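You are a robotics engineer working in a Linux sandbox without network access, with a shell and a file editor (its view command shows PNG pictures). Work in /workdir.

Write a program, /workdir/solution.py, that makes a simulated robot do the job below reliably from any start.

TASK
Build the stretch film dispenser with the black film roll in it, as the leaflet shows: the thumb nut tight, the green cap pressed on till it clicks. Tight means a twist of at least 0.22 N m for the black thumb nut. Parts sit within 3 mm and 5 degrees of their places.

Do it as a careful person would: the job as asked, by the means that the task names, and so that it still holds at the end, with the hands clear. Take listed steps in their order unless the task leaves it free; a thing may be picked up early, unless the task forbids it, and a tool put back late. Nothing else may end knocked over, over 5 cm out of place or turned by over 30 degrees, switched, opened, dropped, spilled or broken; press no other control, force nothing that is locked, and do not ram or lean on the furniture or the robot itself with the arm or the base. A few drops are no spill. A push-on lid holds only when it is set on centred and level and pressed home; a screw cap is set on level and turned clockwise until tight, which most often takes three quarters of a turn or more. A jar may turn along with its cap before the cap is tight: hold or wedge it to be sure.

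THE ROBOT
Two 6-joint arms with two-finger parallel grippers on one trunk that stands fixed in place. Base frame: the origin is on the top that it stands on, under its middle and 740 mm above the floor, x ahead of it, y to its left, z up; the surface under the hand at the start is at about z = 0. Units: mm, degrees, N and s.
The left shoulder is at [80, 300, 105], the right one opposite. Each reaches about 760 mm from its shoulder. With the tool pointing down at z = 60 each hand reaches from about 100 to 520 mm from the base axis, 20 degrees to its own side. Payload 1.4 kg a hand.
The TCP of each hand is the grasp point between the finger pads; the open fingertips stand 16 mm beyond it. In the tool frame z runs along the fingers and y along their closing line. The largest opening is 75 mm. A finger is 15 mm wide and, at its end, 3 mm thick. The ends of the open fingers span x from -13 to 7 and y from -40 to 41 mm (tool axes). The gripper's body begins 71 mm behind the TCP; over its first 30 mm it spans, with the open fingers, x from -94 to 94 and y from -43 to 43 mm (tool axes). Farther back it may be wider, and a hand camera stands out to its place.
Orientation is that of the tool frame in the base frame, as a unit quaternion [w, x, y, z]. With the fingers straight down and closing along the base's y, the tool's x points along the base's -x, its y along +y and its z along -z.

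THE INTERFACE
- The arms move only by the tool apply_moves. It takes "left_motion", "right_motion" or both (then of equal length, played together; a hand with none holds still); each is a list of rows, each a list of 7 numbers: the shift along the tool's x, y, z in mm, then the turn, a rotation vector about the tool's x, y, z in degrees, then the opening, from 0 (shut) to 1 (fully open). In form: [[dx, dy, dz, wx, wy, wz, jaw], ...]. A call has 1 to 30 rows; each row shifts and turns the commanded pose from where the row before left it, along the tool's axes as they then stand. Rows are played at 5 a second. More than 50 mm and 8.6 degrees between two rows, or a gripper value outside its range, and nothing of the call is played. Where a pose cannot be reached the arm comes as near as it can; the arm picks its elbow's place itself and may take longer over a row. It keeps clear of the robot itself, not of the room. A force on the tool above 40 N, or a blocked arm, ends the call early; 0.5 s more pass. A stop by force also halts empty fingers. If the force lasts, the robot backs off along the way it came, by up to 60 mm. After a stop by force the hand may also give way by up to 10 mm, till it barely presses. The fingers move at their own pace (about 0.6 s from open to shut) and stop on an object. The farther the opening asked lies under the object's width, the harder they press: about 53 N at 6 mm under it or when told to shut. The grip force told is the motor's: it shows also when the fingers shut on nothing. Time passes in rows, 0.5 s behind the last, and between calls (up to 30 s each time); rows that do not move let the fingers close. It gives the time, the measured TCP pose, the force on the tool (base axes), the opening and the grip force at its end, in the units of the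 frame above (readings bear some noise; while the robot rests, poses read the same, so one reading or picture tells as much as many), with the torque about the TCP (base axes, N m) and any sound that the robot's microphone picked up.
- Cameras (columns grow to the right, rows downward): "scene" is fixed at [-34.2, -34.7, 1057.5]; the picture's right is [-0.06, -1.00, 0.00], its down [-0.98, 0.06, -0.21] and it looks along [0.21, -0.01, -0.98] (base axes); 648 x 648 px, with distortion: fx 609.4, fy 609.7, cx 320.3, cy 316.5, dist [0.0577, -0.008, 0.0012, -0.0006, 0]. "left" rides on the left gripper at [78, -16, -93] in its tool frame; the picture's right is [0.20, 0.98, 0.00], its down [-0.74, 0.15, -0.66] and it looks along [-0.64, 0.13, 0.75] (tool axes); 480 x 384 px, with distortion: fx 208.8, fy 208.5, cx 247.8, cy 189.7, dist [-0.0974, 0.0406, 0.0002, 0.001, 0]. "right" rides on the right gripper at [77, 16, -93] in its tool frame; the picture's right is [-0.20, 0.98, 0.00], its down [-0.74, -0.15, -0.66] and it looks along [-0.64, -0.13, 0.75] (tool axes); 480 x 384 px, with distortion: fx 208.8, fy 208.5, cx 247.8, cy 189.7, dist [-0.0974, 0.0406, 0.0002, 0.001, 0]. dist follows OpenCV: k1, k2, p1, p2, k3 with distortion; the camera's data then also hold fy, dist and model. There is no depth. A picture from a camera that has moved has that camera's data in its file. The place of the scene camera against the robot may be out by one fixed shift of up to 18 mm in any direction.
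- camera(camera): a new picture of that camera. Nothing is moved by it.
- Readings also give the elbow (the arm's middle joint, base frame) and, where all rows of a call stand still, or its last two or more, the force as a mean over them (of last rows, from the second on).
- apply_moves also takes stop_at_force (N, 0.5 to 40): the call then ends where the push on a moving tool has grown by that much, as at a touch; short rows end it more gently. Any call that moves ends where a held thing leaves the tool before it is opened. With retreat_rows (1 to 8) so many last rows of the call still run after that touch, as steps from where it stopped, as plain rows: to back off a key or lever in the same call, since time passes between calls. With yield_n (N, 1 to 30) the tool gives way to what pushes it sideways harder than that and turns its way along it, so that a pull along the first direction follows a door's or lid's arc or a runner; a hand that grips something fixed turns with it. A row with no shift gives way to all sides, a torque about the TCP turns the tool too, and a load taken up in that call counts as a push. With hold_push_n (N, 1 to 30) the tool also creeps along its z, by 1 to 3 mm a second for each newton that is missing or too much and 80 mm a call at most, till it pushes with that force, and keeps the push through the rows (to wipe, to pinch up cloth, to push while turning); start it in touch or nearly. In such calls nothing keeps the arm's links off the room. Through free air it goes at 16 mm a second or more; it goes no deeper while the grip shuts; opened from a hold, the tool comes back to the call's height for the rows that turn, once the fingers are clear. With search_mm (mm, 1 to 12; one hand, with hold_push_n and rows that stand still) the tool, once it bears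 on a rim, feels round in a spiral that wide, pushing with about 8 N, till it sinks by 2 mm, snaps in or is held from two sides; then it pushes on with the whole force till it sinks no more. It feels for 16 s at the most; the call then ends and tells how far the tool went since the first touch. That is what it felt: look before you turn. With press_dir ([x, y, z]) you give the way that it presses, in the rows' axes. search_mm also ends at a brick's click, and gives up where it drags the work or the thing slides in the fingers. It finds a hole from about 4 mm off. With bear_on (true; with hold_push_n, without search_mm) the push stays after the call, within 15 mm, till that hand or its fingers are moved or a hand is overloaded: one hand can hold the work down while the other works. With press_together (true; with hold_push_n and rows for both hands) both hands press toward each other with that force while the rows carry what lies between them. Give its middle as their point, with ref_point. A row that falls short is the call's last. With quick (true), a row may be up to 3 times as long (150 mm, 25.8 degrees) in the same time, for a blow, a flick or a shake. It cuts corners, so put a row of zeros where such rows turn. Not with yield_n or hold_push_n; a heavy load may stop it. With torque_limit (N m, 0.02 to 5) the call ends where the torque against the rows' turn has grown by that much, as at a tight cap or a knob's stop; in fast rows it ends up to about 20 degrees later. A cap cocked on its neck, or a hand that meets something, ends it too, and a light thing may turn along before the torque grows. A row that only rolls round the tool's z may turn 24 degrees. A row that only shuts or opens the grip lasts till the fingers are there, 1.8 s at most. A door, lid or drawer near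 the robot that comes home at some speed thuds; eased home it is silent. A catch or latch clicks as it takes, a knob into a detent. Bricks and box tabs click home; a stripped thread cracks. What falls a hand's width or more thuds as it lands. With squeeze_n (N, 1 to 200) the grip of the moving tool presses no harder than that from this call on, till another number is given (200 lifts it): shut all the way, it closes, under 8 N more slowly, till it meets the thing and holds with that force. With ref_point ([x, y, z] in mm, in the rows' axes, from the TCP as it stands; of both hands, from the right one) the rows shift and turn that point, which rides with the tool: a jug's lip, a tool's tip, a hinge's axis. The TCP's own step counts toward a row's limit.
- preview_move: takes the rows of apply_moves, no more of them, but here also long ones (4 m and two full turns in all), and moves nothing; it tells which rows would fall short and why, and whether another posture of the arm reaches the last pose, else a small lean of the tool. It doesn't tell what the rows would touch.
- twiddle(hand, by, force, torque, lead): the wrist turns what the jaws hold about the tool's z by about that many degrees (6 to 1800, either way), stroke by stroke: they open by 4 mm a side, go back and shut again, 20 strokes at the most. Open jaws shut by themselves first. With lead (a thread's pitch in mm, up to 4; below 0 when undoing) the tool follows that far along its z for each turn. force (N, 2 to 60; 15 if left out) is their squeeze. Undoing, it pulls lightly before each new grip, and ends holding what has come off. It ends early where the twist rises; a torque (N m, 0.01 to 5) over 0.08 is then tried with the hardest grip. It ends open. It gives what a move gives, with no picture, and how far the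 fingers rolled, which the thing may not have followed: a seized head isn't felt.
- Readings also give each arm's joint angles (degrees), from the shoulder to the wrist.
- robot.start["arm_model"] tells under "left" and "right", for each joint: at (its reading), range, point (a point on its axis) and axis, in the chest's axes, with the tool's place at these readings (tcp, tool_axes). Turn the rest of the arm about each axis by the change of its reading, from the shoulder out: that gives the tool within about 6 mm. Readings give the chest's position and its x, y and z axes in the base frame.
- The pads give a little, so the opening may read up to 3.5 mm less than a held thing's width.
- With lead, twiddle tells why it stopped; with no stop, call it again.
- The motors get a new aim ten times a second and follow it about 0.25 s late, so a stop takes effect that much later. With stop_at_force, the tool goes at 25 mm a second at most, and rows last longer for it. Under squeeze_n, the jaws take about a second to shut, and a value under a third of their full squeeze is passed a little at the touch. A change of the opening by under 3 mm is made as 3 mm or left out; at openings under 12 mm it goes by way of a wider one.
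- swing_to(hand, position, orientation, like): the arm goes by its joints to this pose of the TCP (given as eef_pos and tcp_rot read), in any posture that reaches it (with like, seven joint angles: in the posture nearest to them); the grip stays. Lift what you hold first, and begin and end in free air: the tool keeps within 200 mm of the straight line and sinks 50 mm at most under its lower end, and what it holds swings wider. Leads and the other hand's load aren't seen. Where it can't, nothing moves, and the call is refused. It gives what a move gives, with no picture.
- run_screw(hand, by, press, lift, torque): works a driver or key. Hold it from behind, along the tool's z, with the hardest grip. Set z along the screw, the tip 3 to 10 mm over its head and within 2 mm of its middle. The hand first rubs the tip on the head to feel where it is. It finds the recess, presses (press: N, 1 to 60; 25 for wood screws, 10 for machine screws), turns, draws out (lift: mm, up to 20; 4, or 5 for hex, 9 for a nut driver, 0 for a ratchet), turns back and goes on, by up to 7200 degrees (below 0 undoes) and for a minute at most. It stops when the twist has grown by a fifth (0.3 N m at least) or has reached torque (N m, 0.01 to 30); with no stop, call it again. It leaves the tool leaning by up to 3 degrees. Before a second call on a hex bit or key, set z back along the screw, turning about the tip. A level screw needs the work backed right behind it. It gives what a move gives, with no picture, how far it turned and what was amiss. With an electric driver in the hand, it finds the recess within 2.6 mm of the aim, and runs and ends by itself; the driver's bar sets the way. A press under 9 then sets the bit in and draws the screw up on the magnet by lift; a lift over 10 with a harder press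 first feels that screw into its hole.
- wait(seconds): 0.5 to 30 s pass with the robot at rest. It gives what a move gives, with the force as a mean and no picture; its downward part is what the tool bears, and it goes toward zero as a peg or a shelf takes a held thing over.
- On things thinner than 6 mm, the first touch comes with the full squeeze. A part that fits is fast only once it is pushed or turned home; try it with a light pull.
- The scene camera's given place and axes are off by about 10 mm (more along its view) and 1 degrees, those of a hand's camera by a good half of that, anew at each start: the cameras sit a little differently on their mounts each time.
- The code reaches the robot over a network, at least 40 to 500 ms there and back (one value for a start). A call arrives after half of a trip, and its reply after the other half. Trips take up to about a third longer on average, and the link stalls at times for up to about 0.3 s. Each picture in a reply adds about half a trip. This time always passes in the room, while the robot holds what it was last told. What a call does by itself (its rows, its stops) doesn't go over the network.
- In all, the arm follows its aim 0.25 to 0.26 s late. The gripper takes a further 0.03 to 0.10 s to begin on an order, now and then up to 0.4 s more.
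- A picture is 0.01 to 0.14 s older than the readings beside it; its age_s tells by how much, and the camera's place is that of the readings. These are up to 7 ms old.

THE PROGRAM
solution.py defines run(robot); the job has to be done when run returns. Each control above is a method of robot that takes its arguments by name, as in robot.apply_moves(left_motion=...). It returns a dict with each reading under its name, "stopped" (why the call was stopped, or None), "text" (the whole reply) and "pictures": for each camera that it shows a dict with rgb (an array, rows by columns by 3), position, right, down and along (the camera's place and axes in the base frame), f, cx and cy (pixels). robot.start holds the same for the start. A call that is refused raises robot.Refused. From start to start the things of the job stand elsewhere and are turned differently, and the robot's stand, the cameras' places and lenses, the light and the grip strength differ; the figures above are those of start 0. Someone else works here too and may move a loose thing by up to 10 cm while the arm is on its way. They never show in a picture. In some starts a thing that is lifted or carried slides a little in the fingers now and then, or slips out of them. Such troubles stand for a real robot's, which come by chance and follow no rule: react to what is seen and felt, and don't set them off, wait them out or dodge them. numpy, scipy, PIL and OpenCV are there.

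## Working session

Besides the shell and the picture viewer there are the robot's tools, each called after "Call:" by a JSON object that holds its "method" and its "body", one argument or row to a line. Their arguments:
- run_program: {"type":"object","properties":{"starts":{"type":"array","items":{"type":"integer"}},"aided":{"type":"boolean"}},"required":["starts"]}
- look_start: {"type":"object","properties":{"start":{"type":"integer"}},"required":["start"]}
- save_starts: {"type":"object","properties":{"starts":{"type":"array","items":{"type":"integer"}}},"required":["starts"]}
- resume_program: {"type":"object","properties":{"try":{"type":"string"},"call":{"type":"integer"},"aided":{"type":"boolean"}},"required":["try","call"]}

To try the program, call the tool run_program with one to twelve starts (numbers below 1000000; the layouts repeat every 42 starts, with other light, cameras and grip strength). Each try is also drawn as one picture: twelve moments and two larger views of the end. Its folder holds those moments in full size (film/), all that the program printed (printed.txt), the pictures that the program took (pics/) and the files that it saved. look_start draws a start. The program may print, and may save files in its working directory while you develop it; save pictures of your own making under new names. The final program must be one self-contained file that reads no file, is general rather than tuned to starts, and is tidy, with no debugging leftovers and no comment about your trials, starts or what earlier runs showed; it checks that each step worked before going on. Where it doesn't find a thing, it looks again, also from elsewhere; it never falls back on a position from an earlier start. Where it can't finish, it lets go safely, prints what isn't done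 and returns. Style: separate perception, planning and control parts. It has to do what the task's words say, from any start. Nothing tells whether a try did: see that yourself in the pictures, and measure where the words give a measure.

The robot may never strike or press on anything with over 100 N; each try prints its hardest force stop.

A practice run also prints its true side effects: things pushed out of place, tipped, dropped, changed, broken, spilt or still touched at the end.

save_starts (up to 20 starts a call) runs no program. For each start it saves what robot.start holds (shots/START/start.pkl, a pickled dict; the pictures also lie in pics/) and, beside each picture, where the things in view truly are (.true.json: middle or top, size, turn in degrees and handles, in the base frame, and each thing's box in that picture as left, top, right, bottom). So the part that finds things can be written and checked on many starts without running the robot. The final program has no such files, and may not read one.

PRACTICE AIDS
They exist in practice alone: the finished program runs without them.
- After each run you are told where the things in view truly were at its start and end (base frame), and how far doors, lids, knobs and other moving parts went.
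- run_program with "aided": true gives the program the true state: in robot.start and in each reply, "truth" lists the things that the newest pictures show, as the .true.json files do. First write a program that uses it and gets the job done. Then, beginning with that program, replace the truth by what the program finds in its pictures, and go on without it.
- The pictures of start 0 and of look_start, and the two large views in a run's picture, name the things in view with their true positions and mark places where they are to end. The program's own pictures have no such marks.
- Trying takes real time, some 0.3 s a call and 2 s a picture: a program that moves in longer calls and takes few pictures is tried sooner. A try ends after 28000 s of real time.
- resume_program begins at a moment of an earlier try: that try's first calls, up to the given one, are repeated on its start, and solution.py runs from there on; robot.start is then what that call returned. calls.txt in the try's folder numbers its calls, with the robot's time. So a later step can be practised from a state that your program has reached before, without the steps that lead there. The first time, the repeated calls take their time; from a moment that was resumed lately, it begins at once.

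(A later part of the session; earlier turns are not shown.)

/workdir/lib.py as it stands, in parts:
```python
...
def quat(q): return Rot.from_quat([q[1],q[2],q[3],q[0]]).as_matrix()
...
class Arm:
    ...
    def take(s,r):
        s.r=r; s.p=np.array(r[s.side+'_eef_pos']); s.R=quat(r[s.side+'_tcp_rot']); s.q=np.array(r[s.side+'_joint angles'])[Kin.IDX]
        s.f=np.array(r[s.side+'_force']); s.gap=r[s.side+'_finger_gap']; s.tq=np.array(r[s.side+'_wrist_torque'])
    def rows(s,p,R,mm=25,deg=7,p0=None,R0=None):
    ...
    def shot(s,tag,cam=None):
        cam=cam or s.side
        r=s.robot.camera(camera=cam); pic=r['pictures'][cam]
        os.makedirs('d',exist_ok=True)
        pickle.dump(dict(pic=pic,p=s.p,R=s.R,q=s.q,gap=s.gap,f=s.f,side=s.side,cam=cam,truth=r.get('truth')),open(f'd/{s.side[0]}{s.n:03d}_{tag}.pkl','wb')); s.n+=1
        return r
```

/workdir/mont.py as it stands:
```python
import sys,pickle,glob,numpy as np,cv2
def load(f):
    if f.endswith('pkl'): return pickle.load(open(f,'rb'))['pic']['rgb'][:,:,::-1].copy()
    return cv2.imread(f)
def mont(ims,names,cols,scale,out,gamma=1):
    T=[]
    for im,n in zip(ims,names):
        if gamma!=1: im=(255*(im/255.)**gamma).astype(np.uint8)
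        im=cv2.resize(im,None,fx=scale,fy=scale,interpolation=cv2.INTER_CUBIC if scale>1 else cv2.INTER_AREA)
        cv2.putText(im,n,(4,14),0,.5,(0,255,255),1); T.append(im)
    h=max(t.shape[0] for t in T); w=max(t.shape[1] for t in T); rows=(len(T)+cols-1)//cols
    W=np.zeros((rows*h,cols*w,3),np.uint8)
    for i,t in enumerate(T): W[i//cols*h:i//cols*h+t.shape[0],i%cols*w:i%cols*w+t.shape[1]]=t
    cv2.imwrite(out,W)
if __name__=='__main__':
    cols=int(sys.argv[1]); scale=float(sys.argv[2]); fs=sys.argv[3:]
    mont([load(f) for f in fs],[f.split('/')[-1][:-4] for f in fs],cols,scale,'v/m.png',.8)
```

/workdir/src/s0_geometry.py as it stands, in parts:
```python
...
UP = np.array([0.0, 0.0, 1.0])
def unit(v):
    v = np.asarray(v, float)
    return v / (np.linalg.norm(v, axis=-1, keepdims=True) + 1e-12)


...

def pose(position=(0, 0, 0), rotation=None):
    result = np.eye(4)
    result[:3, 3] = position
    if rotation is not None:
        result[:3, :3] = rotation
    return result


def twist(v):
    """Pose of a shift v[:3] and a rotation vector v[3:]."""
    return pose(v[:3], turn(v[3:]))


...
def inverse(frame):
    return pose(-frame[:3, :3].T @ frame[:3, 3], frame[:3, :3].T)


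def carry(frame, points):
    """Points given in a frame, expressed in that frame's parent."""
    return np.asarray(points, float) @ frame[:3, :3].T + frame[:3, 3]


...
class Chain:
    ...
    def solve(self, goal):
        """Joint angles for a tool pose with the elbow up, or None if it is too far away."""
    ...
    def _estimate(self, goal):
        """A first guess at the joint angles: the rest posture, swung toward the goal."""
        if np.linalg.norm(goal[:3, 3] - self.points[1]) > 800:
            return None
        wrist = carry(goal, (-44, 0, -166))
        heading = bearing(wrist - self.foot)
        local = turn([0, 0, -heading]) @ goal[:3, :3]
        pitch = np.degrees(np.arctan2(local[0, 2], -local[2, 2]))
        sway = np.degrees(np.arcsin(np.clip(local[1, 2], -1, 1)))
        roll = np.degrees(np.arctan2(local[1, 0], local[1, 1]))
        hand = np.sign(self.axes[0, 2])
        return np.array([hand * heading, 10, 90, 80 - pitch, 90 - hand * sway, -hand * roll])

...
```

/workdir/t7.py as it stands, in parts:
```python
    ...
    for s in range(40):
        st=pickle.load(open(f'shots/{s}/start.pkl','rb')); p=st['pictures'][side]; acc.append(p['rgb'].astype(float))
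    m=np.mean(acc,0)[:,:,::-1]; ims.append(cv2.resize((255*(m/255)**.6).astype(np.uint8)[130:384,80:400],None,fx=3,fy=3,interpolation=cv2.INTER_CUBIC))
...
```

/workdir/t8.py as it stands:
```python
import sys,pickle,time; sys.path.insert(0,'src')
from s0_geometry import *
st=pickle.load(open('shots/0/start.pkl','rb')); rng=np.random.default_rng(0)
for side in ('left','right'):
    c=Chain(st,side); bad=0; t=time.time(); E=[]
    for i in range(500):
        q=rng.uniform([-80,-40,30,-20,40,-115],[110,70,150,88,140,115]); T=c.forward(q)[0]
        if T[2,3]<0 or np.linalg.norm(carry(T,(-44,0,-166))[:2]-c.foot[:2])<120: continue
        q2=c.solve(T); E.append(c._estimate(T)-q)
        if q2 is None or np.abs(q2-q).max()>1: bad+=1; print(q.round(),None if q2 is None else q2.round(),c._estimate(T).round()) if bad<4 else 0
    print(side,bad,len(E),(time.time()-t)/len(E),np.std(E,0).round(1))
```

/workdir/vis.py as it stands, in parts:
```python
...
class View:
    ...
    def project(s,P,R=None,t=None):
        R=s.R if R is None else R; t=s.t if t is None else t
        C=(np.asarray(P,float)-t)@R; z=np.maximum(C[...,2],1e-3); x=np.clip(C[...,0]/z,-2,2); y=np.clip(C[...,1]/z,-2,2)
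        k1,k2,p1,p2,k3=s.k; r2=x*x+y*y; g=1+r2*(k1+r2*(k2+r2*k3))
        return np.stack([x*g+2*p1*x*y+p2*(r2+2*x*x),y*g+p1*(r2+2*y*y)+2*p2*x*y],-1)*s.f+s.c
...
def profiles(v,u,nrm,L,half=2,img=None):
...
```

```bash
cd /workdir; sed -i 's/90 - hand \* sway, -hand \* roll/90 - hand * sway, hand * roll/' src/s0_geometry.py; python3 t8.py | grep -E '^(left|right)'
cat > t9.py <<'E'
# offline: finger outline from many mounts and openings
import sys,pickle,glob; sys.path.insert(0,'src')
from s0_geometry import *
from vis import View, profiles
from lib import quat
from mont import mont
np.set_printoptions(suppress=True,linewidth=200,precision=2)
obs=[]
for s in range(40):
    st=pickle.load(open(f'shots/{s}/start.pkl','rb'))
    for side in ('left','right'):
        v=View(st['pictures'][side]); T=pose(st[side+'_eef_pos'],quat(st[side+'_tcp_rot'])); obs.append((v,inverse(T)@pose(v.t,v.R),st[side+'_finger_gap'],(s,side)))
for f in sorted(glob.glob('runs/005_start0/d/*jaw*'))+sorted(glob.glob('runs/005_start0/d/*_b*_0.pkl'))[::2]:
    d=pickle.load(open(f,'rb')); v=View(d['pic']); obs.append((v,inverse(pose(d['p'],d['R']))@pose(v.t,v.R),d['gap'],(0,d['side'])))
ids=sorted({o[3] for o in obs})
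ZO=np.array([14,8,2,-4,-10,-18,-28,-38,-46.]); ZI=np.array([14,4,-10,-25,-40.])
g0=np.r_[np.full(9,6.5),np.interp(-ZO,[-16,0,50],[2.5,6,28]),np.interp(-ZI,[-16,40],[-5,-57]),np.interp(-ZI,[-16,40],[0,3]),6.5,0,16]
def model(g,gap):
    O=np.c_[g[:9],g[9:18],ZO]; I=np.c_[g[18:23],g[23:28],ZI]; P=[];T=[];N=[]
    for sg in(1,-1):
        for L,inw,n in((O,-1,2),(I,1,4)):
            for a,b in zip(L[:-1],L[1:]):
                for k in range(n):
                    P.append(((a+(b-a)*(k+.5)/n)+[0,gap/2,0])*[1,sg,1]); T.append(unit(b-a)*[1,sg,1]); N.append([0,inw*sg,0])
        P.append([g[28],sg*(gap/2+1.2),g[30]]); T.append([0,1,0]); N.append([0,0,-1])
    return np.array(P),np.array(T),np.array(N,float)
def proj(v,C,P): return v.project(P,C[:3,:3],C[:3,3])
g=g0.copy(); M={i:np.zeros(6) for i in ids}
for v,C,gap,i in obs[:80]:
    P,T,N=model(g,gap); u=proj(v,C,P); n=unit(proj(v,C,P+T)-u)[:,::-1]*[1,-1]; n*=np.sign(((proj(v,C,P+N)-u)*n).sum(1))[:,None]
    gr=cv2.GaussianBlur(np.log(v.rgb.mean(2)+10).astype(np.float32),(0,0),2); gy,gx=np.gradient(gr); best=(-1e9,)
    for dx in range(-20,21):
        for dy in range(-20,21):
            q=(u+[dx,dy]).round().astype(int); sc=np.clip(-(gx[q[:,1],q[:,0]]*n[:,0]+gy[q[:,1],q[:,0]]*n[:,1]),-.05,.08).sum()
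            if sc>best[0]: best=(sc,dx,dy)
    M[i][:2]=-np.array(best[1:])*.55
for sig in (4,3,2,1.5,1,1,.8,.8):
    rows=[];rhs=[]; nG=len(g); A=np.zeros((nG+6*len(ids),)*2); b=np.zeros(len(A)); R=[]
    for v,C0,gap,i in obs:
        if gap<10: continue
        P,T,N=model(g,gap); C=C0@twist(M[i]); u=proj(v,C,P); n=unit(proj(v,C,P+T)-u)[:,::-1]*[1,-1]; n*=np.sign(((proj(v,C,P+N)-u)*n).sum(1))[:,None]
        s,d=profiles(v,u,n,int(2*sig+2),1); e=np.maximum(0,-d.sum(2)/1.7); sc=e*np.exp(-s**2/(2*(1.5*sig)**2)); sc[:,1:-1]*=(e[:,1:-1]>=e[:,2:])&(e[:,1:-1]>=e[:,:-2]); k=sc[:,1:-1].argmax(1)+1; a=np.arange(len(k))
        off=s[k]+.25*(e[a,k+1]-e[a,k-1])/np.maximum(2*e[a,k]-e[a,k+1]-e[a,k-1],1e-6); w=np.clip(e[a,k]/1.,0,1)**2*(sc[a,k]>0)/(1+(off/(sig/2))**2)/.4**2; off=np.clip(off,-9,9)
        if gap<60: w*=(P[:,1]*C0[1,3]<0)|(N[:,1]*P[:,1]<=0)
        J=[((proj(v,C,model(g+np.eye(nG)[j]*.1,gap)[0])-u)*n).sum(1)*10 for j in range(nG)]+[((proj(v,C0@twist(M[i]+np.eye(6)[j]*.01),P)-u)*n).sum(1)*100 for j in range(6)]
        J=np.array(J).T; ix=np.r_[np.arange(nG),nG+6*ids.index(i)+np.arange(6)]; A[np.ix_(ix,ix)]+=J.T@(J*w[:,None]); b[ix]+=J.T@(w*off); R.append(np.abs(off[w>.5]))
    pr=np.r_[np.full(nG,3.),np.tile([4,4,4,.7,.7,.7],len(ids))]; pr[30]=.02; pr[28]=.5; pr[:9]=.3; x=np.r_[g-g0,np.concatenate([M[i] for i in ids])]
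    dx=np.linalg.solve(A+np.diag(pr**-2.),b-x/pr**2); g+=dx[:nG]
    for j,i in enumerate(ids): M[i]+=dx[nG+6*j:][:6]
    print(sig,np.median(np.concatenate(R)))
print(np.c_[g[:9],g[9:18],ZO],np.c_[g[18:23],g[23:28],ZI],g[28:])
for side in('left','right'):
    m=np.array([M[i] for i in ids if i[1]==side]); print(side,m.mean(0),m.std(0),np.abs(m).max(0),M[(0,side)])
ims=[]
for v,C0,gap,i in obs[2:6]+obs[80:84:2]+obs[84:88:2]:
    im=cv2.resize((255*(v.rgb[:,:,::-1]/255)**.6).astype(np.uint8),None,fx=2,fy=2,interpolation=cv2.INTER_CUBIC)
    for p in proj(v,C0@twist(M[i]),model(g,gap)[0]): cv2.circle(im,tuple(((p+.5)*2-.5).round().astype(int)),1,(0,255,255),-1)
    ims.append(im[260:620,160:800])
mont(ims,['']*8,3,1,'v/m.png')
E
time python3 t9.py
```

```text
left 4 333 0.0013167285346412086 [19.7 26.  34.4 36.4  4.8 19.7]
right 2 322 0.001409155241450908 [14.1 28.1 34.5 30.7  5.3 14.1]
4 1.8280108869075775
3 0.33043164014816284
2 0.11828551441431046
1.5 0.09711553156375885
1 0.0900193341076374
1 0.08777615427970886
0.8 0.08552046120166779
0.8 0.08418956771492958
[[  6.44   3.23  14.  ]
 [  6.41   4.29   8.  ]
 [  6.46   5.33   2.  ]
 [  6.43   6.42  -4.  ]
 [  6.43   7.5  -10.  ]
 [  6.57  10.61 -18.  ]
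 [  6.54  14.8  -28.  ]
 [  6.56  18.92 -38.  ]
 [  6.71  22.14 -46.  ]] [[ -7.44   0.27  14.  ]
 [-16.66   0.26   4.  ]
 [-28.82   0.99 -10.  ]
 [-43.1    2.04 -25.  ]
 [-56.5    2.91 -40.  ]] [ 6.88  0.   16.  ]
left [ 0.09 -0.94  0.65  0.    0.16  0.05] [3.11 4.12 6.42 0.38 0.45 0.38] [ 7.65  8.31 15.85  0.89  1.67  0.9 ] [ 0.88 -3.17  7.67 -0.31  0.15 -0.3 ]
right [ 0.31 -0.11  1.45  0.09  0.22 -0.03] [3.81 3.6  6.57 0.44 0.25 0.32] [10.68  9.02 17.63  0.95  0.68  0.81] [-1.79 -2.97 10.5   0.47  0.63 -0.25]
real	0m31.823s
user	0m31.477s
sys	0m0.432s
```

View /workdir/v/m.png

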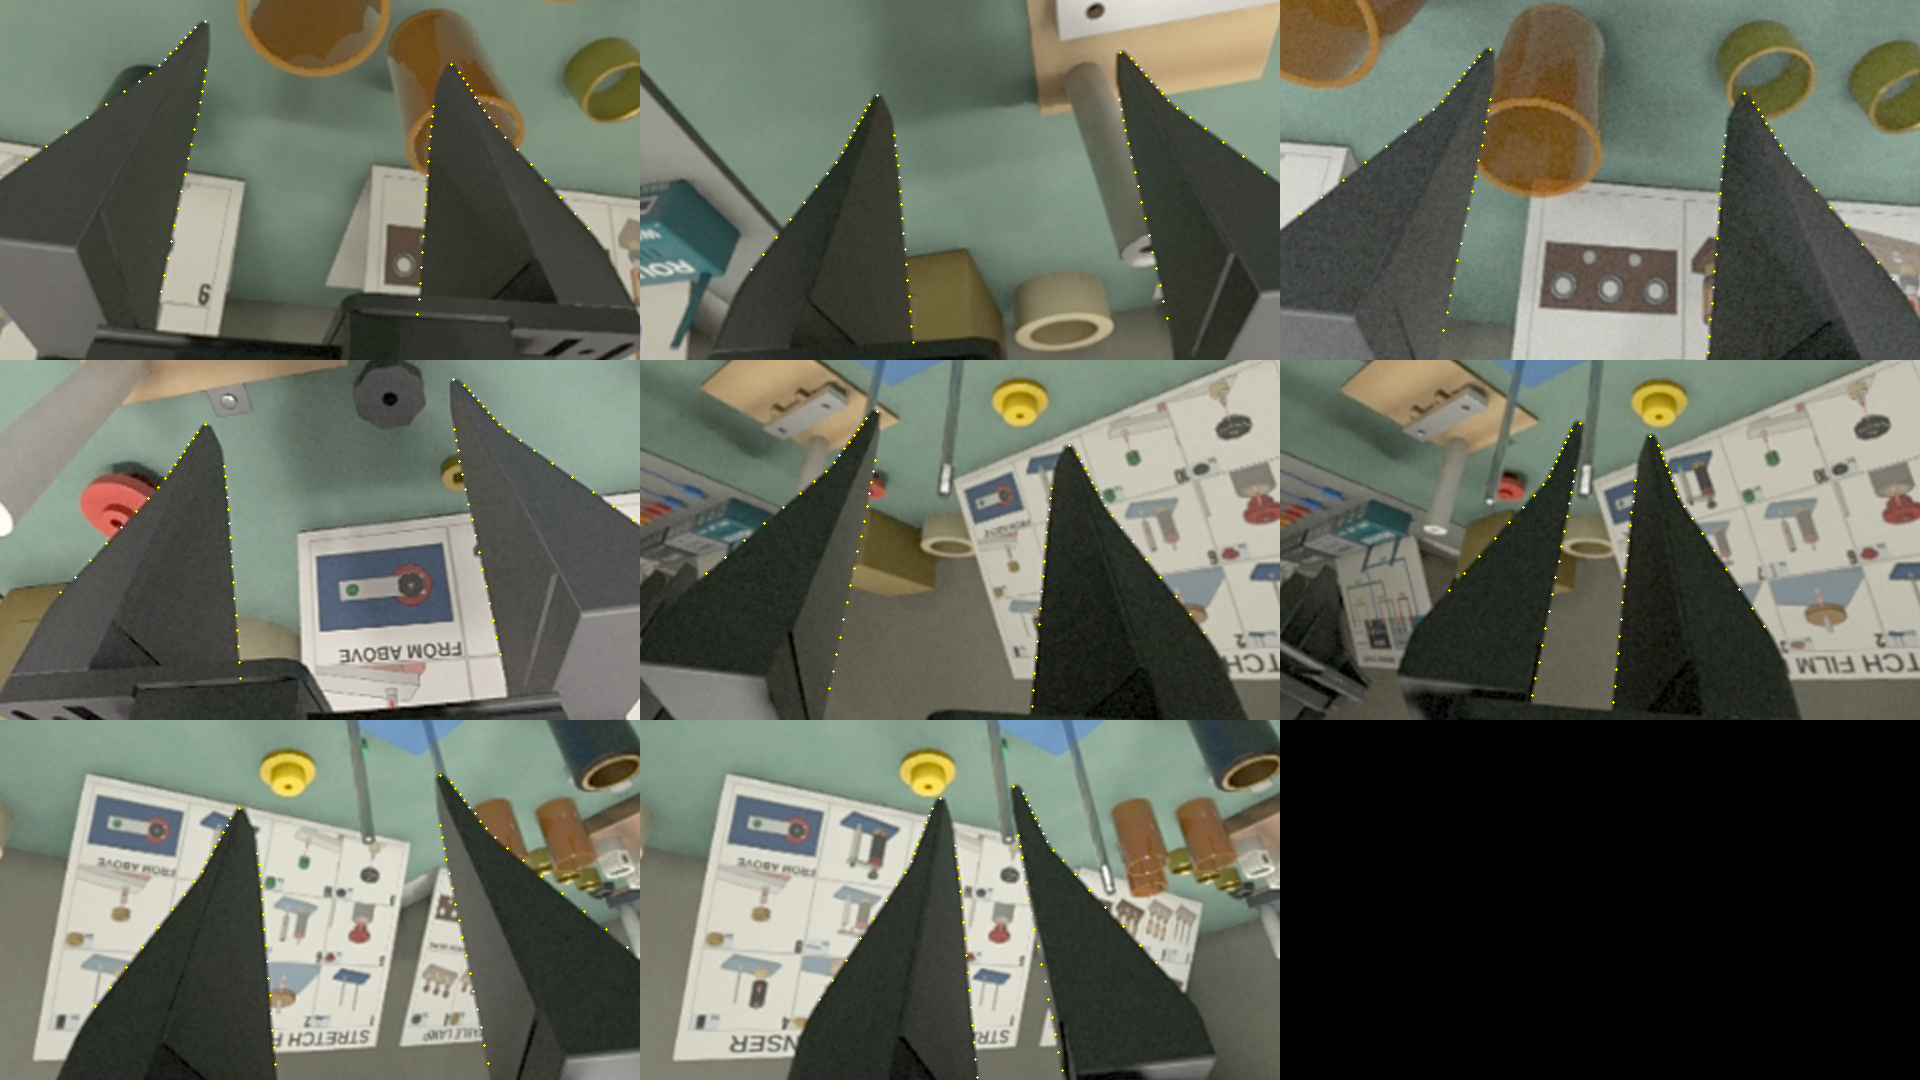

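```bash
cd /workdir; cat > src/s1_models.py <<'E'
from s0_geometry import *  # BUILD: drop

# ======================================================================================
# Knowledge: the shapes of the kit and of the hand
# ======================================================================================

# Samples on the edges of a body: place, direction, a direction toward the body's inside, the way in
# which the colour changes on going inside (zeros: any way), and how much each sample counts.
Edges = namedtuple("Edges", "points along inward tint weight")

ANY = (0.0, 0.0, 0.0)
DARKER = (-0.58, -0.58, -0.58)
REDDER = (1.0, 0.0, 0.0)
BLUER = (0.0, 0.0, 1.0)


def edges_of(points, along, inward, tint=ANY, weight=1.0):
    points = np.asarray(points, float)
    spread = [np.broadcast_to(np.asarray(v, float), points.shape) for v in (along, inward, tint)]
    return Edges(points, *spread, np.broadcast_to(np.asarray(weight, float), len(points)))


def joined(groups):
    return Edges(*(np.concatenate(column) for column in zip(*groups)))


def line_edges(a, b, step, inward, tint=ANY, weight=1.0):
    a, b = np.asarray(a, float), np.asarray(b, float)
    count = max(1, round(np.linalg.norm(b - a) / step))
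    return edges_of(a + np.outer((np.arange(count) + 0.5) / count, b - a), unit(b - a), inward, tint, weight)


@dataclass(frozen=True)
class Round:
    """An upright cylinder. top, side and foot weigh its upper rim, its outline and its lower rim."""

    radius: float
    low: float
    high: float
    centre: tuple = (0.0, 0.0)
    top: float = 1.0
    side: float = 1.0
    foot: float = 1.0
    tint: tuple = ANY

    def distance(self, points):
        radial = np.hypot(points[..., 0] - self.centre[0], points[..., 1] - self.centre[1]) - self.radius
        axial = np.maximum(self.low - points[..., 2], points[..., 2] - self.high)
        return np.hypot(np.maximum(radial, 0), np.maximum(axial, 0)) + np.minimum(np.maximum(radial, axial), 0)

    def span(self, eye, rays, grow):
        """Where the lines eye + s * rays enter and leave the solid, grown by some mm."""
        offset = eye[:2] - self.centre
        a = (rays[:, :2] ** 2).sum(1) + 1e-12
        b = rays[:, :2] @ offset
        root = b * b - a * (offset @ offset - (self.radius + grow) ** 2)
        half = np.sqrt(np.maximum(root, 0))
        enter, leave = slab_span(eye[2], rays[:, 2], self.low - grow, self.high + grow)
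        return np.maximum(enter, (-b - half) / a), np.where(root > 0, np.minimum(leave, (half - b) / a), -np.inf)

    def edges(self, eye, step):
        offset = eye[:2] - self.centre
        facing = np.arctan2(offset[1], offset[0])
        graze = np.arccos(min(self.radius / (np.linalg.norm(offset) + 1e-9), 1.0))
        count = int(np.clip(2 * np.pi * self.radius / step, 10, 48))
        angles = facing + 2 * np.pi * (np.arange(count) + 0.5) / count
        out = np.c_[np.cos(angles), np.sin(angles), np.zeros(count)]
        rim = self.radius * out + (*self.centre, 0)
        along = np.cross(UP, out)
        groups = [edges_of(rim + self.high * UP, along, -out, self.tint, self.top),
                  edges_of(rim + self.low * UP, along, -out, self.tint, self.foot)]
        for angle in (facing - graze, facing + graze):
            out = np.array([np.cos(angle), np.sin(angle), 0.0])
            foot = self.radius * out + (*self.centre, 0)
            groups.append(line_edges(foot + self.low * UP, foot + self.high * UP, step, -out, self.tint, self.side))
        return joined(groups)


@dataclass(frozen=True)
class Block:
    """An upright box with half sizes along x and y. top and foot weigh its upper and lower edges."""

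    half: tuple
    low: float
    high: float
    centre: tuple = (0.0, 0.0)
    top: float = 1.0
    foot: float = 0.0
    tint: tuple = ANY

    def distance(self, points):
        middle = (*self.centre, (self.low + self.high) / 2)
        beyond = np.abs(points - middle) - (*self.half, (self.high - self.low) / 2)
        return np.linalg.norm(np.maximum(beyond, 0), axis=-1) + np.minimum(beyond.max(-1), 0)

    def span(self, eye, rays, grow):
        bounds = [(c - h, c + h) for c, h in zip(self.centre, self.half)] + [(self.low, self.high)]
        spans = [slab_span(eye[k], rays[:, k], low - grow, high + grow) for k, (low, high) in enumerate(bounds)]
        return np.max([s[0] for s in spans], axis=0), np.min([s[1] for s in spans], axis=0)

    def edges(self, eye, step):
        corners = np.array([(1, 1), (-1, 1), (-1, -1), (1, -1)]) * self.half + self.centre
        groups = []
        for a, b in zip(corners, np.roll(corners, -1, axis=0)):
            inward = np.cross(UP, unit((*(b - a), 0)))
            for height, weight in ((self.high, self.top), (self.low, self.foot)):
                groups.append(line_edges((*a, height), (*b, height), step, inward, self.tint, weight))
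        return joined(groups)


def slab_span(start, slope, low, high):
    slope = np.where(np.abs(slope) < 1e-9, 1e-9, slope)
    first, second = (low - start) / slope, (high - start) / slope
    return np.minimum(first, second), np.maximum(first, second)


@dataclass(frozen=True)
class Body:
    """A rigid thing: solids, and marks (flat rims, such as the mouths of holes) that only show."""

    name: str
    solids: tuple
    marks: tuple = ()

    @property
    def height(self):
        return max(solid.high for solid in self.solids)

    def distance(self, points):
        return np.min([solid.distance(points) for solid in self.solids], axis=0)

    def hides(self, eye, points, grow):
        """Which points lie behind this body as seen from the eye, all in the body's frame."""
        hidden = np.zeros(len(points), bool)
        for solid in self.solids:
            enter, leave = solid.span(eye, points - eye, grow)
            hidden |= (enter < leave) & (enter < 1) & (leave > 0)
        return hidden

    def edges(self, eye, step):
        found = joined([item.edges(eye, step) for item in self.solids + self.marks])
        keep = (found.weight > 0) & ~self.hides(eye, found.points, -0.15)
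        return Edges(*(column[keep] for column in found))


def mouth(radius, height, centre=(0.0, 0.0), tint=DARKER, weight=1.0):
    return Round(radius, height, height, centre, top=weight, side=0, foot=0, tint=tint)


# The base's own y runs from the post to the spindle.
SPINDLE, POST = (0.0, 43.0), (0.0, -43.0)
SPINDLE_TOP, POST_TOP = 196.0, 180.0
BASE = Body("dispenser base", (
    Block((55, 95), 0, 14, tint=BLUER),
    Round(4, 14, SPINDLE_TOP - 1, SPINDLE, top=0, foot=0.5),
    Round(4, 36, POST_TOP - 1, POST, top=0, foot=0),
    Round(9, 14, 36, POST, top=0.5, side=0.5, foot=0.5)))
BOARD = Body("wooden board", (Block((85, 75), 0, 8, tint=REDDER),))


class Fingers:
    """The two fingers at one opening, in the tool's frame."""

    OUTER = np.array([(6.45, 3.23, 14), (6.45, 7.5, -10), (6.55, 18.9, -38), (6.7, 22.1, -46)])
    INNER = np.array([(-7.4, 0.25, 14), (-16.7, 0.26, 4), (-28.8, 1.0, -10), (-56.5, 2.9, -40)])
    TIP = np.array([(6.9, 0.7, 16), (6.9, 1.7, 16)])
    HULLS = (np.array([(6.5, 0, 16), (6.5, 3, 16), (-5.5, 0, 16), (-5.5, 3, 16), (6.5, 0, -10), (6.5, 7.5, -10),
                       (-29, 1, -10), (-29, 7.5, -10)]),
             np.array([(6.5, 0, -10), (6.5, 7.5, -10), (-29, 1, -10), (-29, 7.5, -10), (6.5, 1, -64), (6.5, 33, -64),
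                       (-78, 3, -64), (-78, 24, -64)]))

    def __init__(self, gap):
        self.gap = gap

    def placed(self, points, side):
        return (points + (0, self.gap / 2, 0)) * (1, side, 1)

    def hides(self, eye, points, grow):
        return np.zeros(len(points), bool)

    def edges(self, eye, step):
        groups = []
        for side in (1, -1):
            outlines = [(self.OUTER, (0, -side, 0)), (self.TIP, (0, 0, -1))]
            if self.gap / 2 - side * eye[1] > 15:
                outlines.append((self.INNER, (0, side, 0)))
            for outline, inward in outlines:
                corners = self.placed(outline, side)
                groups += [line_edges(a, b, step, inward, DARKER) for a, b in zip(corners, corners[1:])]
        return joined(groups)

    def hulls(self):
        slides = np.array([(x, y, z) for x in (6, -94) for y in (-72, 72) for z in (-63, -78)], float)
        return [self.placed(hull, side) for hull in self.HULLS for side in (1, -1)] + [slides]
E
cat > src/s2_vision.py <<'E'
from s1_models import *  # BUILD: drop

# ======================================================================================
# Perception: pictures and the fitting of bodies to them
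# ======================================================================================


class View:
    """One picture, its lens, and the camera's pose as told. Points are in the camera's frame."""

    def __init__(self, name, picture):
        self.name = name
        self.rgb = np.asarray(picture["rgb"], np.float32)
        self.size = np.array(self.rgb.shape[1::-1])
        self.focal = np.array([picture["f"], picture.get("fy", picture["f"])], float)
        self.centre = np.array([picture["cx"], picture["cy"]], float)
        self.distortion = np.array(picture.get("dist", np.zeros(5)), float)
        axes = np.column_stack([picture["right"], picture["down"], picture["along"]])
        self.told = pose(picture["position"], Rotation.from_matrix(axes).as_matrix())
        self.joints = None
        self.gap = None
        self.covered = np.zeros(self.rgb.shape[:2], np.uint8)

    def project(self, points):
        depth = np.maximum(points[..., 2], 1e-3)
        x, y = np.clip(points[..., 0] / depth, -2, 2), np.clip(points[..., 1] / depth, -2, 2)
        k1, k2, p1, p2, k3 = self.distortion
        r2 = x * x + y * y
        gain = 1 + r2 * (k1 + r2 * (k2 + r2 * k3))
        bent = np.stack([x * gain + 2 * p1 * x * y + p2 * (r2 + 2 * x * x),
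                         y * gain + 2 * p2 * x * y + p1 * (r2 + 2 * y * y)], axis=-1)
        return bent * self.focal + self.centre

    def rays(self, pixels):
        lens = np.array([[self.focal[0], 0, self.centre[0]], [0, self.focal[1], self.centre[1]], [0, 0, 1]])
        flat = cv2.undistortPointsIter(np.asarray(pixels, float).reshape(-1, 1, 2), lens, self.distortion,
                                       None, None, (3, 30, 1e-9)).reshape(-1, 2)
        return np.c_[flat, np.ones(len(flat))]

    def shows(self, pixels, border=3):
        """Which pixels lie in the picture and not under the hand's own fingers."""
        inside = ((pixels >= border) & (pixels <= self.size - 1 - border)).all(-1)
        return inside & (self.at(self.covered, pixels) == 0)

    def at(self, image, pixels):
        index = np.clip(np.rint(pixels), 0, self.size - 1).astype(int)
        return image[index[..., 1], index[..., 0]]

    def cover(self, hulls, border):
        """Marks convex hulls of points as hiding what lies behind them."""
        self.covered[:] = 0
        for hull in hulls:
            pairs = hull[:, None] + np.linspace(0, 1, 5)[:, None, None, None] * (hull[None] - hull[:, None])
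            outline = cv2.convexHull(np.rint(self.project(pairs.reshape(-1, 3))).astype(np.int32))
            cv2.fillConvexPoly(self.covered, outline, 1)
        self.covered = cv2.dilate(self.covered, cv2.getStructuringElement(cv2.MORPH_ELLIPSE, (2 * border + 1,) * 2))

    def outline(self, frame, edges):
        """Pixels of a body's edge samples and their normals toward the inside."""
        points = carry(frame, edges.points)
        pixels = self.project(points)
        along = unit(self.project(points + 0.1 * edges.along @ frame[:3, :3].T) - pixels)
        normals = along[..., ::-1] * (1, -1)
        inward = self.project(points + 0.1 * edges.inward @ frame[:3, :3].T) - pixels
        return pixels, normals * np.where((inward * normals).sum(-1) < 0, -1, 1)[..., None]

    def strengths(self, pixels, normals, tints, reach):
        """Offsets along the normals, and how much of an edge of the wanted tint lies at each."""
        offsets = np.arange(-reach - 1, reach + 1.01, 0.5)
        total = 0
        for aside in (-1.5, -0.5, 0.5, 1.5):
            places = (pixels + aside * normals[:, ::-1] * (1, -1))[:, None] + offsets[:, None] * normals[:, None]
            places = places.astype(np.float32)
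            total = total + cv2.remap(self.rgb, places[..., 0], places[..., 1], cv2.INTER_CUBIC,
                                      borderMode=cv2.BORDER_REPLICATE) / 4
        slope = (total[:, 4:] - total[:, :-4] + total[:, 3:-1] - total[:, 1:-3]) / 3
        slope /= 2 * np.sqrt(np.maximum(total.mean(1, keepdims=True), 0) + 10)
        tinted = np.maximum((slope * tints[:, None]).sum(2), 0)
        return offsets[2:-2], np.where(tints.any(1)[:, None], tinted, np.linalg.norm(slope, axis=2))

    def nearest_edges(self, pixels, normals, tints, spread):
        """For each sample, the offset and the strength of the likeliest edge within about spread pixels."""
        offsets, strength = self.strengths(pixels, normals, tints, int(2 * spread + 2))
        left, middle, right = strength[:, :-2], strength[:, 1:-1], strength[:, 2:]
        peaks = middle * ((middle >= left) & (middle >= right))
        best = (np.sqrt(peaks) * np.exp(-0.5 * (offsets[1:-1] / (1.8 * spread)) ** 2)).argmax(1)
        left, middle, right, peak = (a[np.arange(len(best)), best] for a in (left, middle, right, peaks))
        refined = np.clip(0.25 * (right - left) / np.maximum(2 * middle - left - right, 1e-6), -0.5, 0.5)
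        return offsets[1:-1][best] + refined, peak


SAMPLE_PIXELS = 5.0
EDGE_NOISE = 0.55
FAINT_EDGE = 0.45

# The fitted values and their covariance, and per body the share and the number of samples that met an edge.
Fit = namedtuple("Fit", "values covariance support count")


def visible_edges(view, bodies, frames, index):
    """The edge samples of one body that nothing hides, and their pixels and normals."""
    body, frame = bodies[index], frames[index]
    eye = inverse(frame)[:3, 3]
    edges = body.edges(eye, SAMPLE_PIXELS * np.linalg.norm(eye) / view.focal[0])
    pixels, normals = view.outline(frame, edges)
    points = carry(frame, edges.points)
    keep = view.shows(pixels) & (points[:, 2] > 20)
    for other, (blocker, place) in enumerate(zip(bodies, frames)):
        if other != index:
            local = inverse(place)
            keep &= ~blocker.hides(local[:3, 3], carry(local, points), 1.5 * np.linalg.norm(local[:3, 3]) / view.focal[0])
    return Edges(*(column[keep] for column in edges)), pixels[keep], normals[keep]


def fit_bodies(view, bodies, place, fitted, mean, covariance, start=None, spreads=(2.5, 1.6, 1.0, 0.8)):
    """Finds the values at which the first `fitted` bodies lie on the picture's edges.

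    place(values) gives every body's pose in the camera's frame; the other bodies only hide.
    mean and covariance are what is known beforehand.
    """
    values = np.array(mean if start is None else start, float)
    prior = information = np.linalg.inv(covariance)
    support, count = np.zeros(fitted), np.zeros(fitted)
    for spread in spreads:
        frames = place(values)
        groups = [visible_edges(view, bodies, frames, k) for k in range(fitted)]
        edges = joined([g[0] for g in groups])
        if len(edges.points) == 0:
            break
        pixels, normals = (np.concatenate([g[k] for g in groups]) for k in (1, 2))
        owner = np.concatenate([np.full(len(g[1]), k) for k, g in enumerate(groups)])
        offsets, strength = view.nearest_edges(pixels, normals, edges.tint, spread)
        slopes = []
        for nudge in 0.01 * np.eye(len(values)):
            moved = np.concatenate([carry(frame, g[0].points) for frame, g in zip(place(values + nudge), groups)])
            slopes.append(100 * ((view.project(moved) - pixels) * normals).sum(1))
        jacobian = np.array(slopes).T
        trust = edges.weight * np.minimum(strength / FAINT_EDGE, 1) ** 2
        step = np.zeros(len(values))
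        for scale in (2.0, 1.2, 0.8, 0.6, 0.5):
            weight = trust / (1 + ((offsets - jacobian @ step) / (scale * spread)) ** 2) / EDGE_NOISE ** 2
            information = prior + jacobian.T @ (jacobian * weight[:, None])
            step = np.linalg.solve(information, jacobian.T @ (weight * offsets) + prior @ (mean - values))
        values = values + step
        met = edges.weight * (np.abs(offsets - jacobian @ step) < 0.8) * (strength > FAINT_EDGE / 2)
        count = np.bincount(owner, met, fitted)
        support = count / np.maximum(np.bincount(owner, edges.weight, fitted), 1)
    return Fit(values, np.linalg.inv(information), support, count)
E
```

```text
(no output)
```

```bash
cd /workdir; ls; ls src runs; cat src/s0_geometry.py
```

```text
__pycache__
cal0.pkl
lib.py
mont.py
pics
runs
shots
solution.py
src
start0
stats.py
t1.py
t2.py
t3.py
t4.py
t5.py
t6.py
t7.py
t8.py
t9.py
v
vis.py
runs:
003_start2
004_start0
005_start0
006_start0
007_start0

src:
s0_geometry.py
s1_models.py
s2_vision.py
"""Builds the stretch film dispenser with two arms.

Parts: geometry, knowledge (sizes of the kit and the hand), perception, planning, control, the job.
Poses are 4 x 4 matrices in the base frame; lengths are in mm and angles in degrees.
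"""
from collections import namedtuple
from dataclasses import dataclass, field

import cv2
import numpy as np
from scipy import ndimage
from scipy.spatial.transform import Rotation

# ======================================================================================
# Geometry
# ======================================================================================

UP = np.array([0.0, 0.0, 1.0])


def unit(v):
    v = np.asarray(v, float)
    return v / (np.linalg.norm(v, axis=-1, keepdims=True) + 1e-12)


def turn(rotvec):
    """Rotation matrix of a rotation vector."""
    return cv2.Rodrigues(np.radians(np.asarray(rotvec, float)))[0]


def rotvec(rotation):
    return Rotation.from_matrix(rotation).as_rotvec(degrees=True)


def pose(position=(0, 0, 0), rotation=None):
    result = np.eye(4)
    result[:3, 3] = position
    if rotation is not None:
        result[:3, :3] = rotation
    return result


def twist(v):
    """Pose of a shift v[:3] and a rotation vector v[3:]."""
    return pose(v[:3], turn(v[3:]))


def untwist(frame):
    return np.r_[frame[:3, 3], rotvec(frame[:3, :3])]


def inverse(frame):
    return pose(-frame[:3, :3].T @ frame[:3, 3], frame[:3, :3].T)


def carry(frame, points):
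    """Points given in a frame, expressed in that frame's parent."""
    return np.asarray(points, float) @ frame[:3, :3].T + frame[:3, 3]


def shifted(frame, shift):
    return pose(shift) @ frame


def turned_about(frame, point, rotation):
    """The frame after a rotation vector is applied about a point, both in the base frame."""
    matrix = turn(rotation)
    return pose(point - matrix @ point, matrix) @ frame


def between(start, goal, share):
    rotation = turn(share * rotvec(goal[:3, :3] @ start[:3, :3].T)) @ start[:3, :3]
    return pose(start[:3, 3] + share * (goal[:3, 3] - start[:3, 3]), rotation)


def leaning(heading, tilt):
    """Tool axes with a level closing line and the fingers leaning from straight down toward a heading."""
    return turn([0, 0, heading]) @ turn([0, -tilt, 0]) @ np.diag([-1.0, 1.0, -1.0])


def bearing(v):
    return float(np.degrees(np.arctan2(v[1], v[0])))


def angle_between(a, b):
    return float(np.degrees(np.arccos(np.clip(unit(a) @ unit(b), -1, 1))))


def wrapped(angle, period=360.0):
    return (angle + period / 2) % period - period / 2


def rotation_onto(a, b):
    """Shortest rotation vector that takes direction a onto direction b."""
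    return unit(np.cross(a, b)) * angle_between(a, b)


class Chain:
    """Kinematics of one arm."""

    JOINTS = [0, 1, 3, 4, 5, 6]

    def __init__(self, start, side):
        model = start["arm_model"][side]
        chest = np.array(start["chest position"], float)
        self.rest = np.array(model["at"], float)[self.JOINTS]
        self.limits = np.array(model["range"], float)[self.JOINTS]
        self.points = np.array(model["point"], float)[self.JOINTS] + chest
        self.axes = unit(np.array(model["axis"], float)[self.JOINTS])
        self.tool = pose(chest + model["tcp"], Rotation.from_matrix(np.array(model["tool_axes"]).T).as_matrix())
        self.foot = self.points[0]

    def forward(self, joints):
        """The tool's pose, and a point and the axis of every joint."""
        rotation, shift, points, axes = np.eye(3), np.zeros(3), [], []
        for point, axis, change in zip(self.points, self.axes, joints - self.rest):
            points.append(rotation @ point + shift)
            axes.append(rotation @ axis)
            rotation = rotation @ turn(axis * change)
            shift = points[-1] - rotation @ point
        return pose(shift, rotation) @ self.tool, np.array(points), np.array(axes)

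    def solve(self, goal):
        """Joint angles for a tool pose with the elbow up, or None if it is too far away."""
        joints = self._estimate(goal)
        if joints is None:
            return None
        for _ in range(12):
            tool, points, axes = self.forward(joints)
            spin = np.degrees(cv2.Rodrigues(goal[:3, :3] @ tool[:3, :3].T)[0].ravel())
            error = np.r_[goal[:3, 3] - tool[:3, 3], 3 * spin]
            if np.abs(error).max() < 0.2:
                return wrapped(joints)
            jacobian = np.vstack([np.radians(np.cross(axes, tool[:3, 3] - points)).T, 3 * axes.T])
            step = np.linalg.solve(jacobian.T @ jacobian + 0.01 * np.eye(6), jacobian.T @ error)
            joints = joints + step * min(1.0, 25 / np.abs(step).max())
        return None

    def _estimate(self, goal):
        """A first guess at the joint angles: the rest posture, swung toward the goal."""
        if np.linalg.norm(goal[:3, 3] - self.points[1]) > 800:
            return None
        wrist = carry(goal, (-44, 0, -166))
        heading = bearing(wrist - self.foot)
        local = turn([0, 0, -heading]) @ goal[:3, :3]
        pitch = np.degrees(np.arctan2(local[0, 2], -local[2, 2]))
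        sway = np.degrees(np.arcsin(np.clip(local[1, 2], -1, 1)))
        roll = np.degrees(np.arctan2(local[1, 0], local[1, 1]))
        hand = np.sign(self.axes[0, 2])
        return np.array([hand * heading, 10, 90, 80 - pitch, 90 - hand * sway, hand * roll])

    def room(self, joints):
        """How far the joint that is nearest to an end of its range is from it."""
        if joints is None:
            return -90.0
        return float(np.minimum(joints - self.limits[:, 0], self.limits[:, 1] - joints).min())
```

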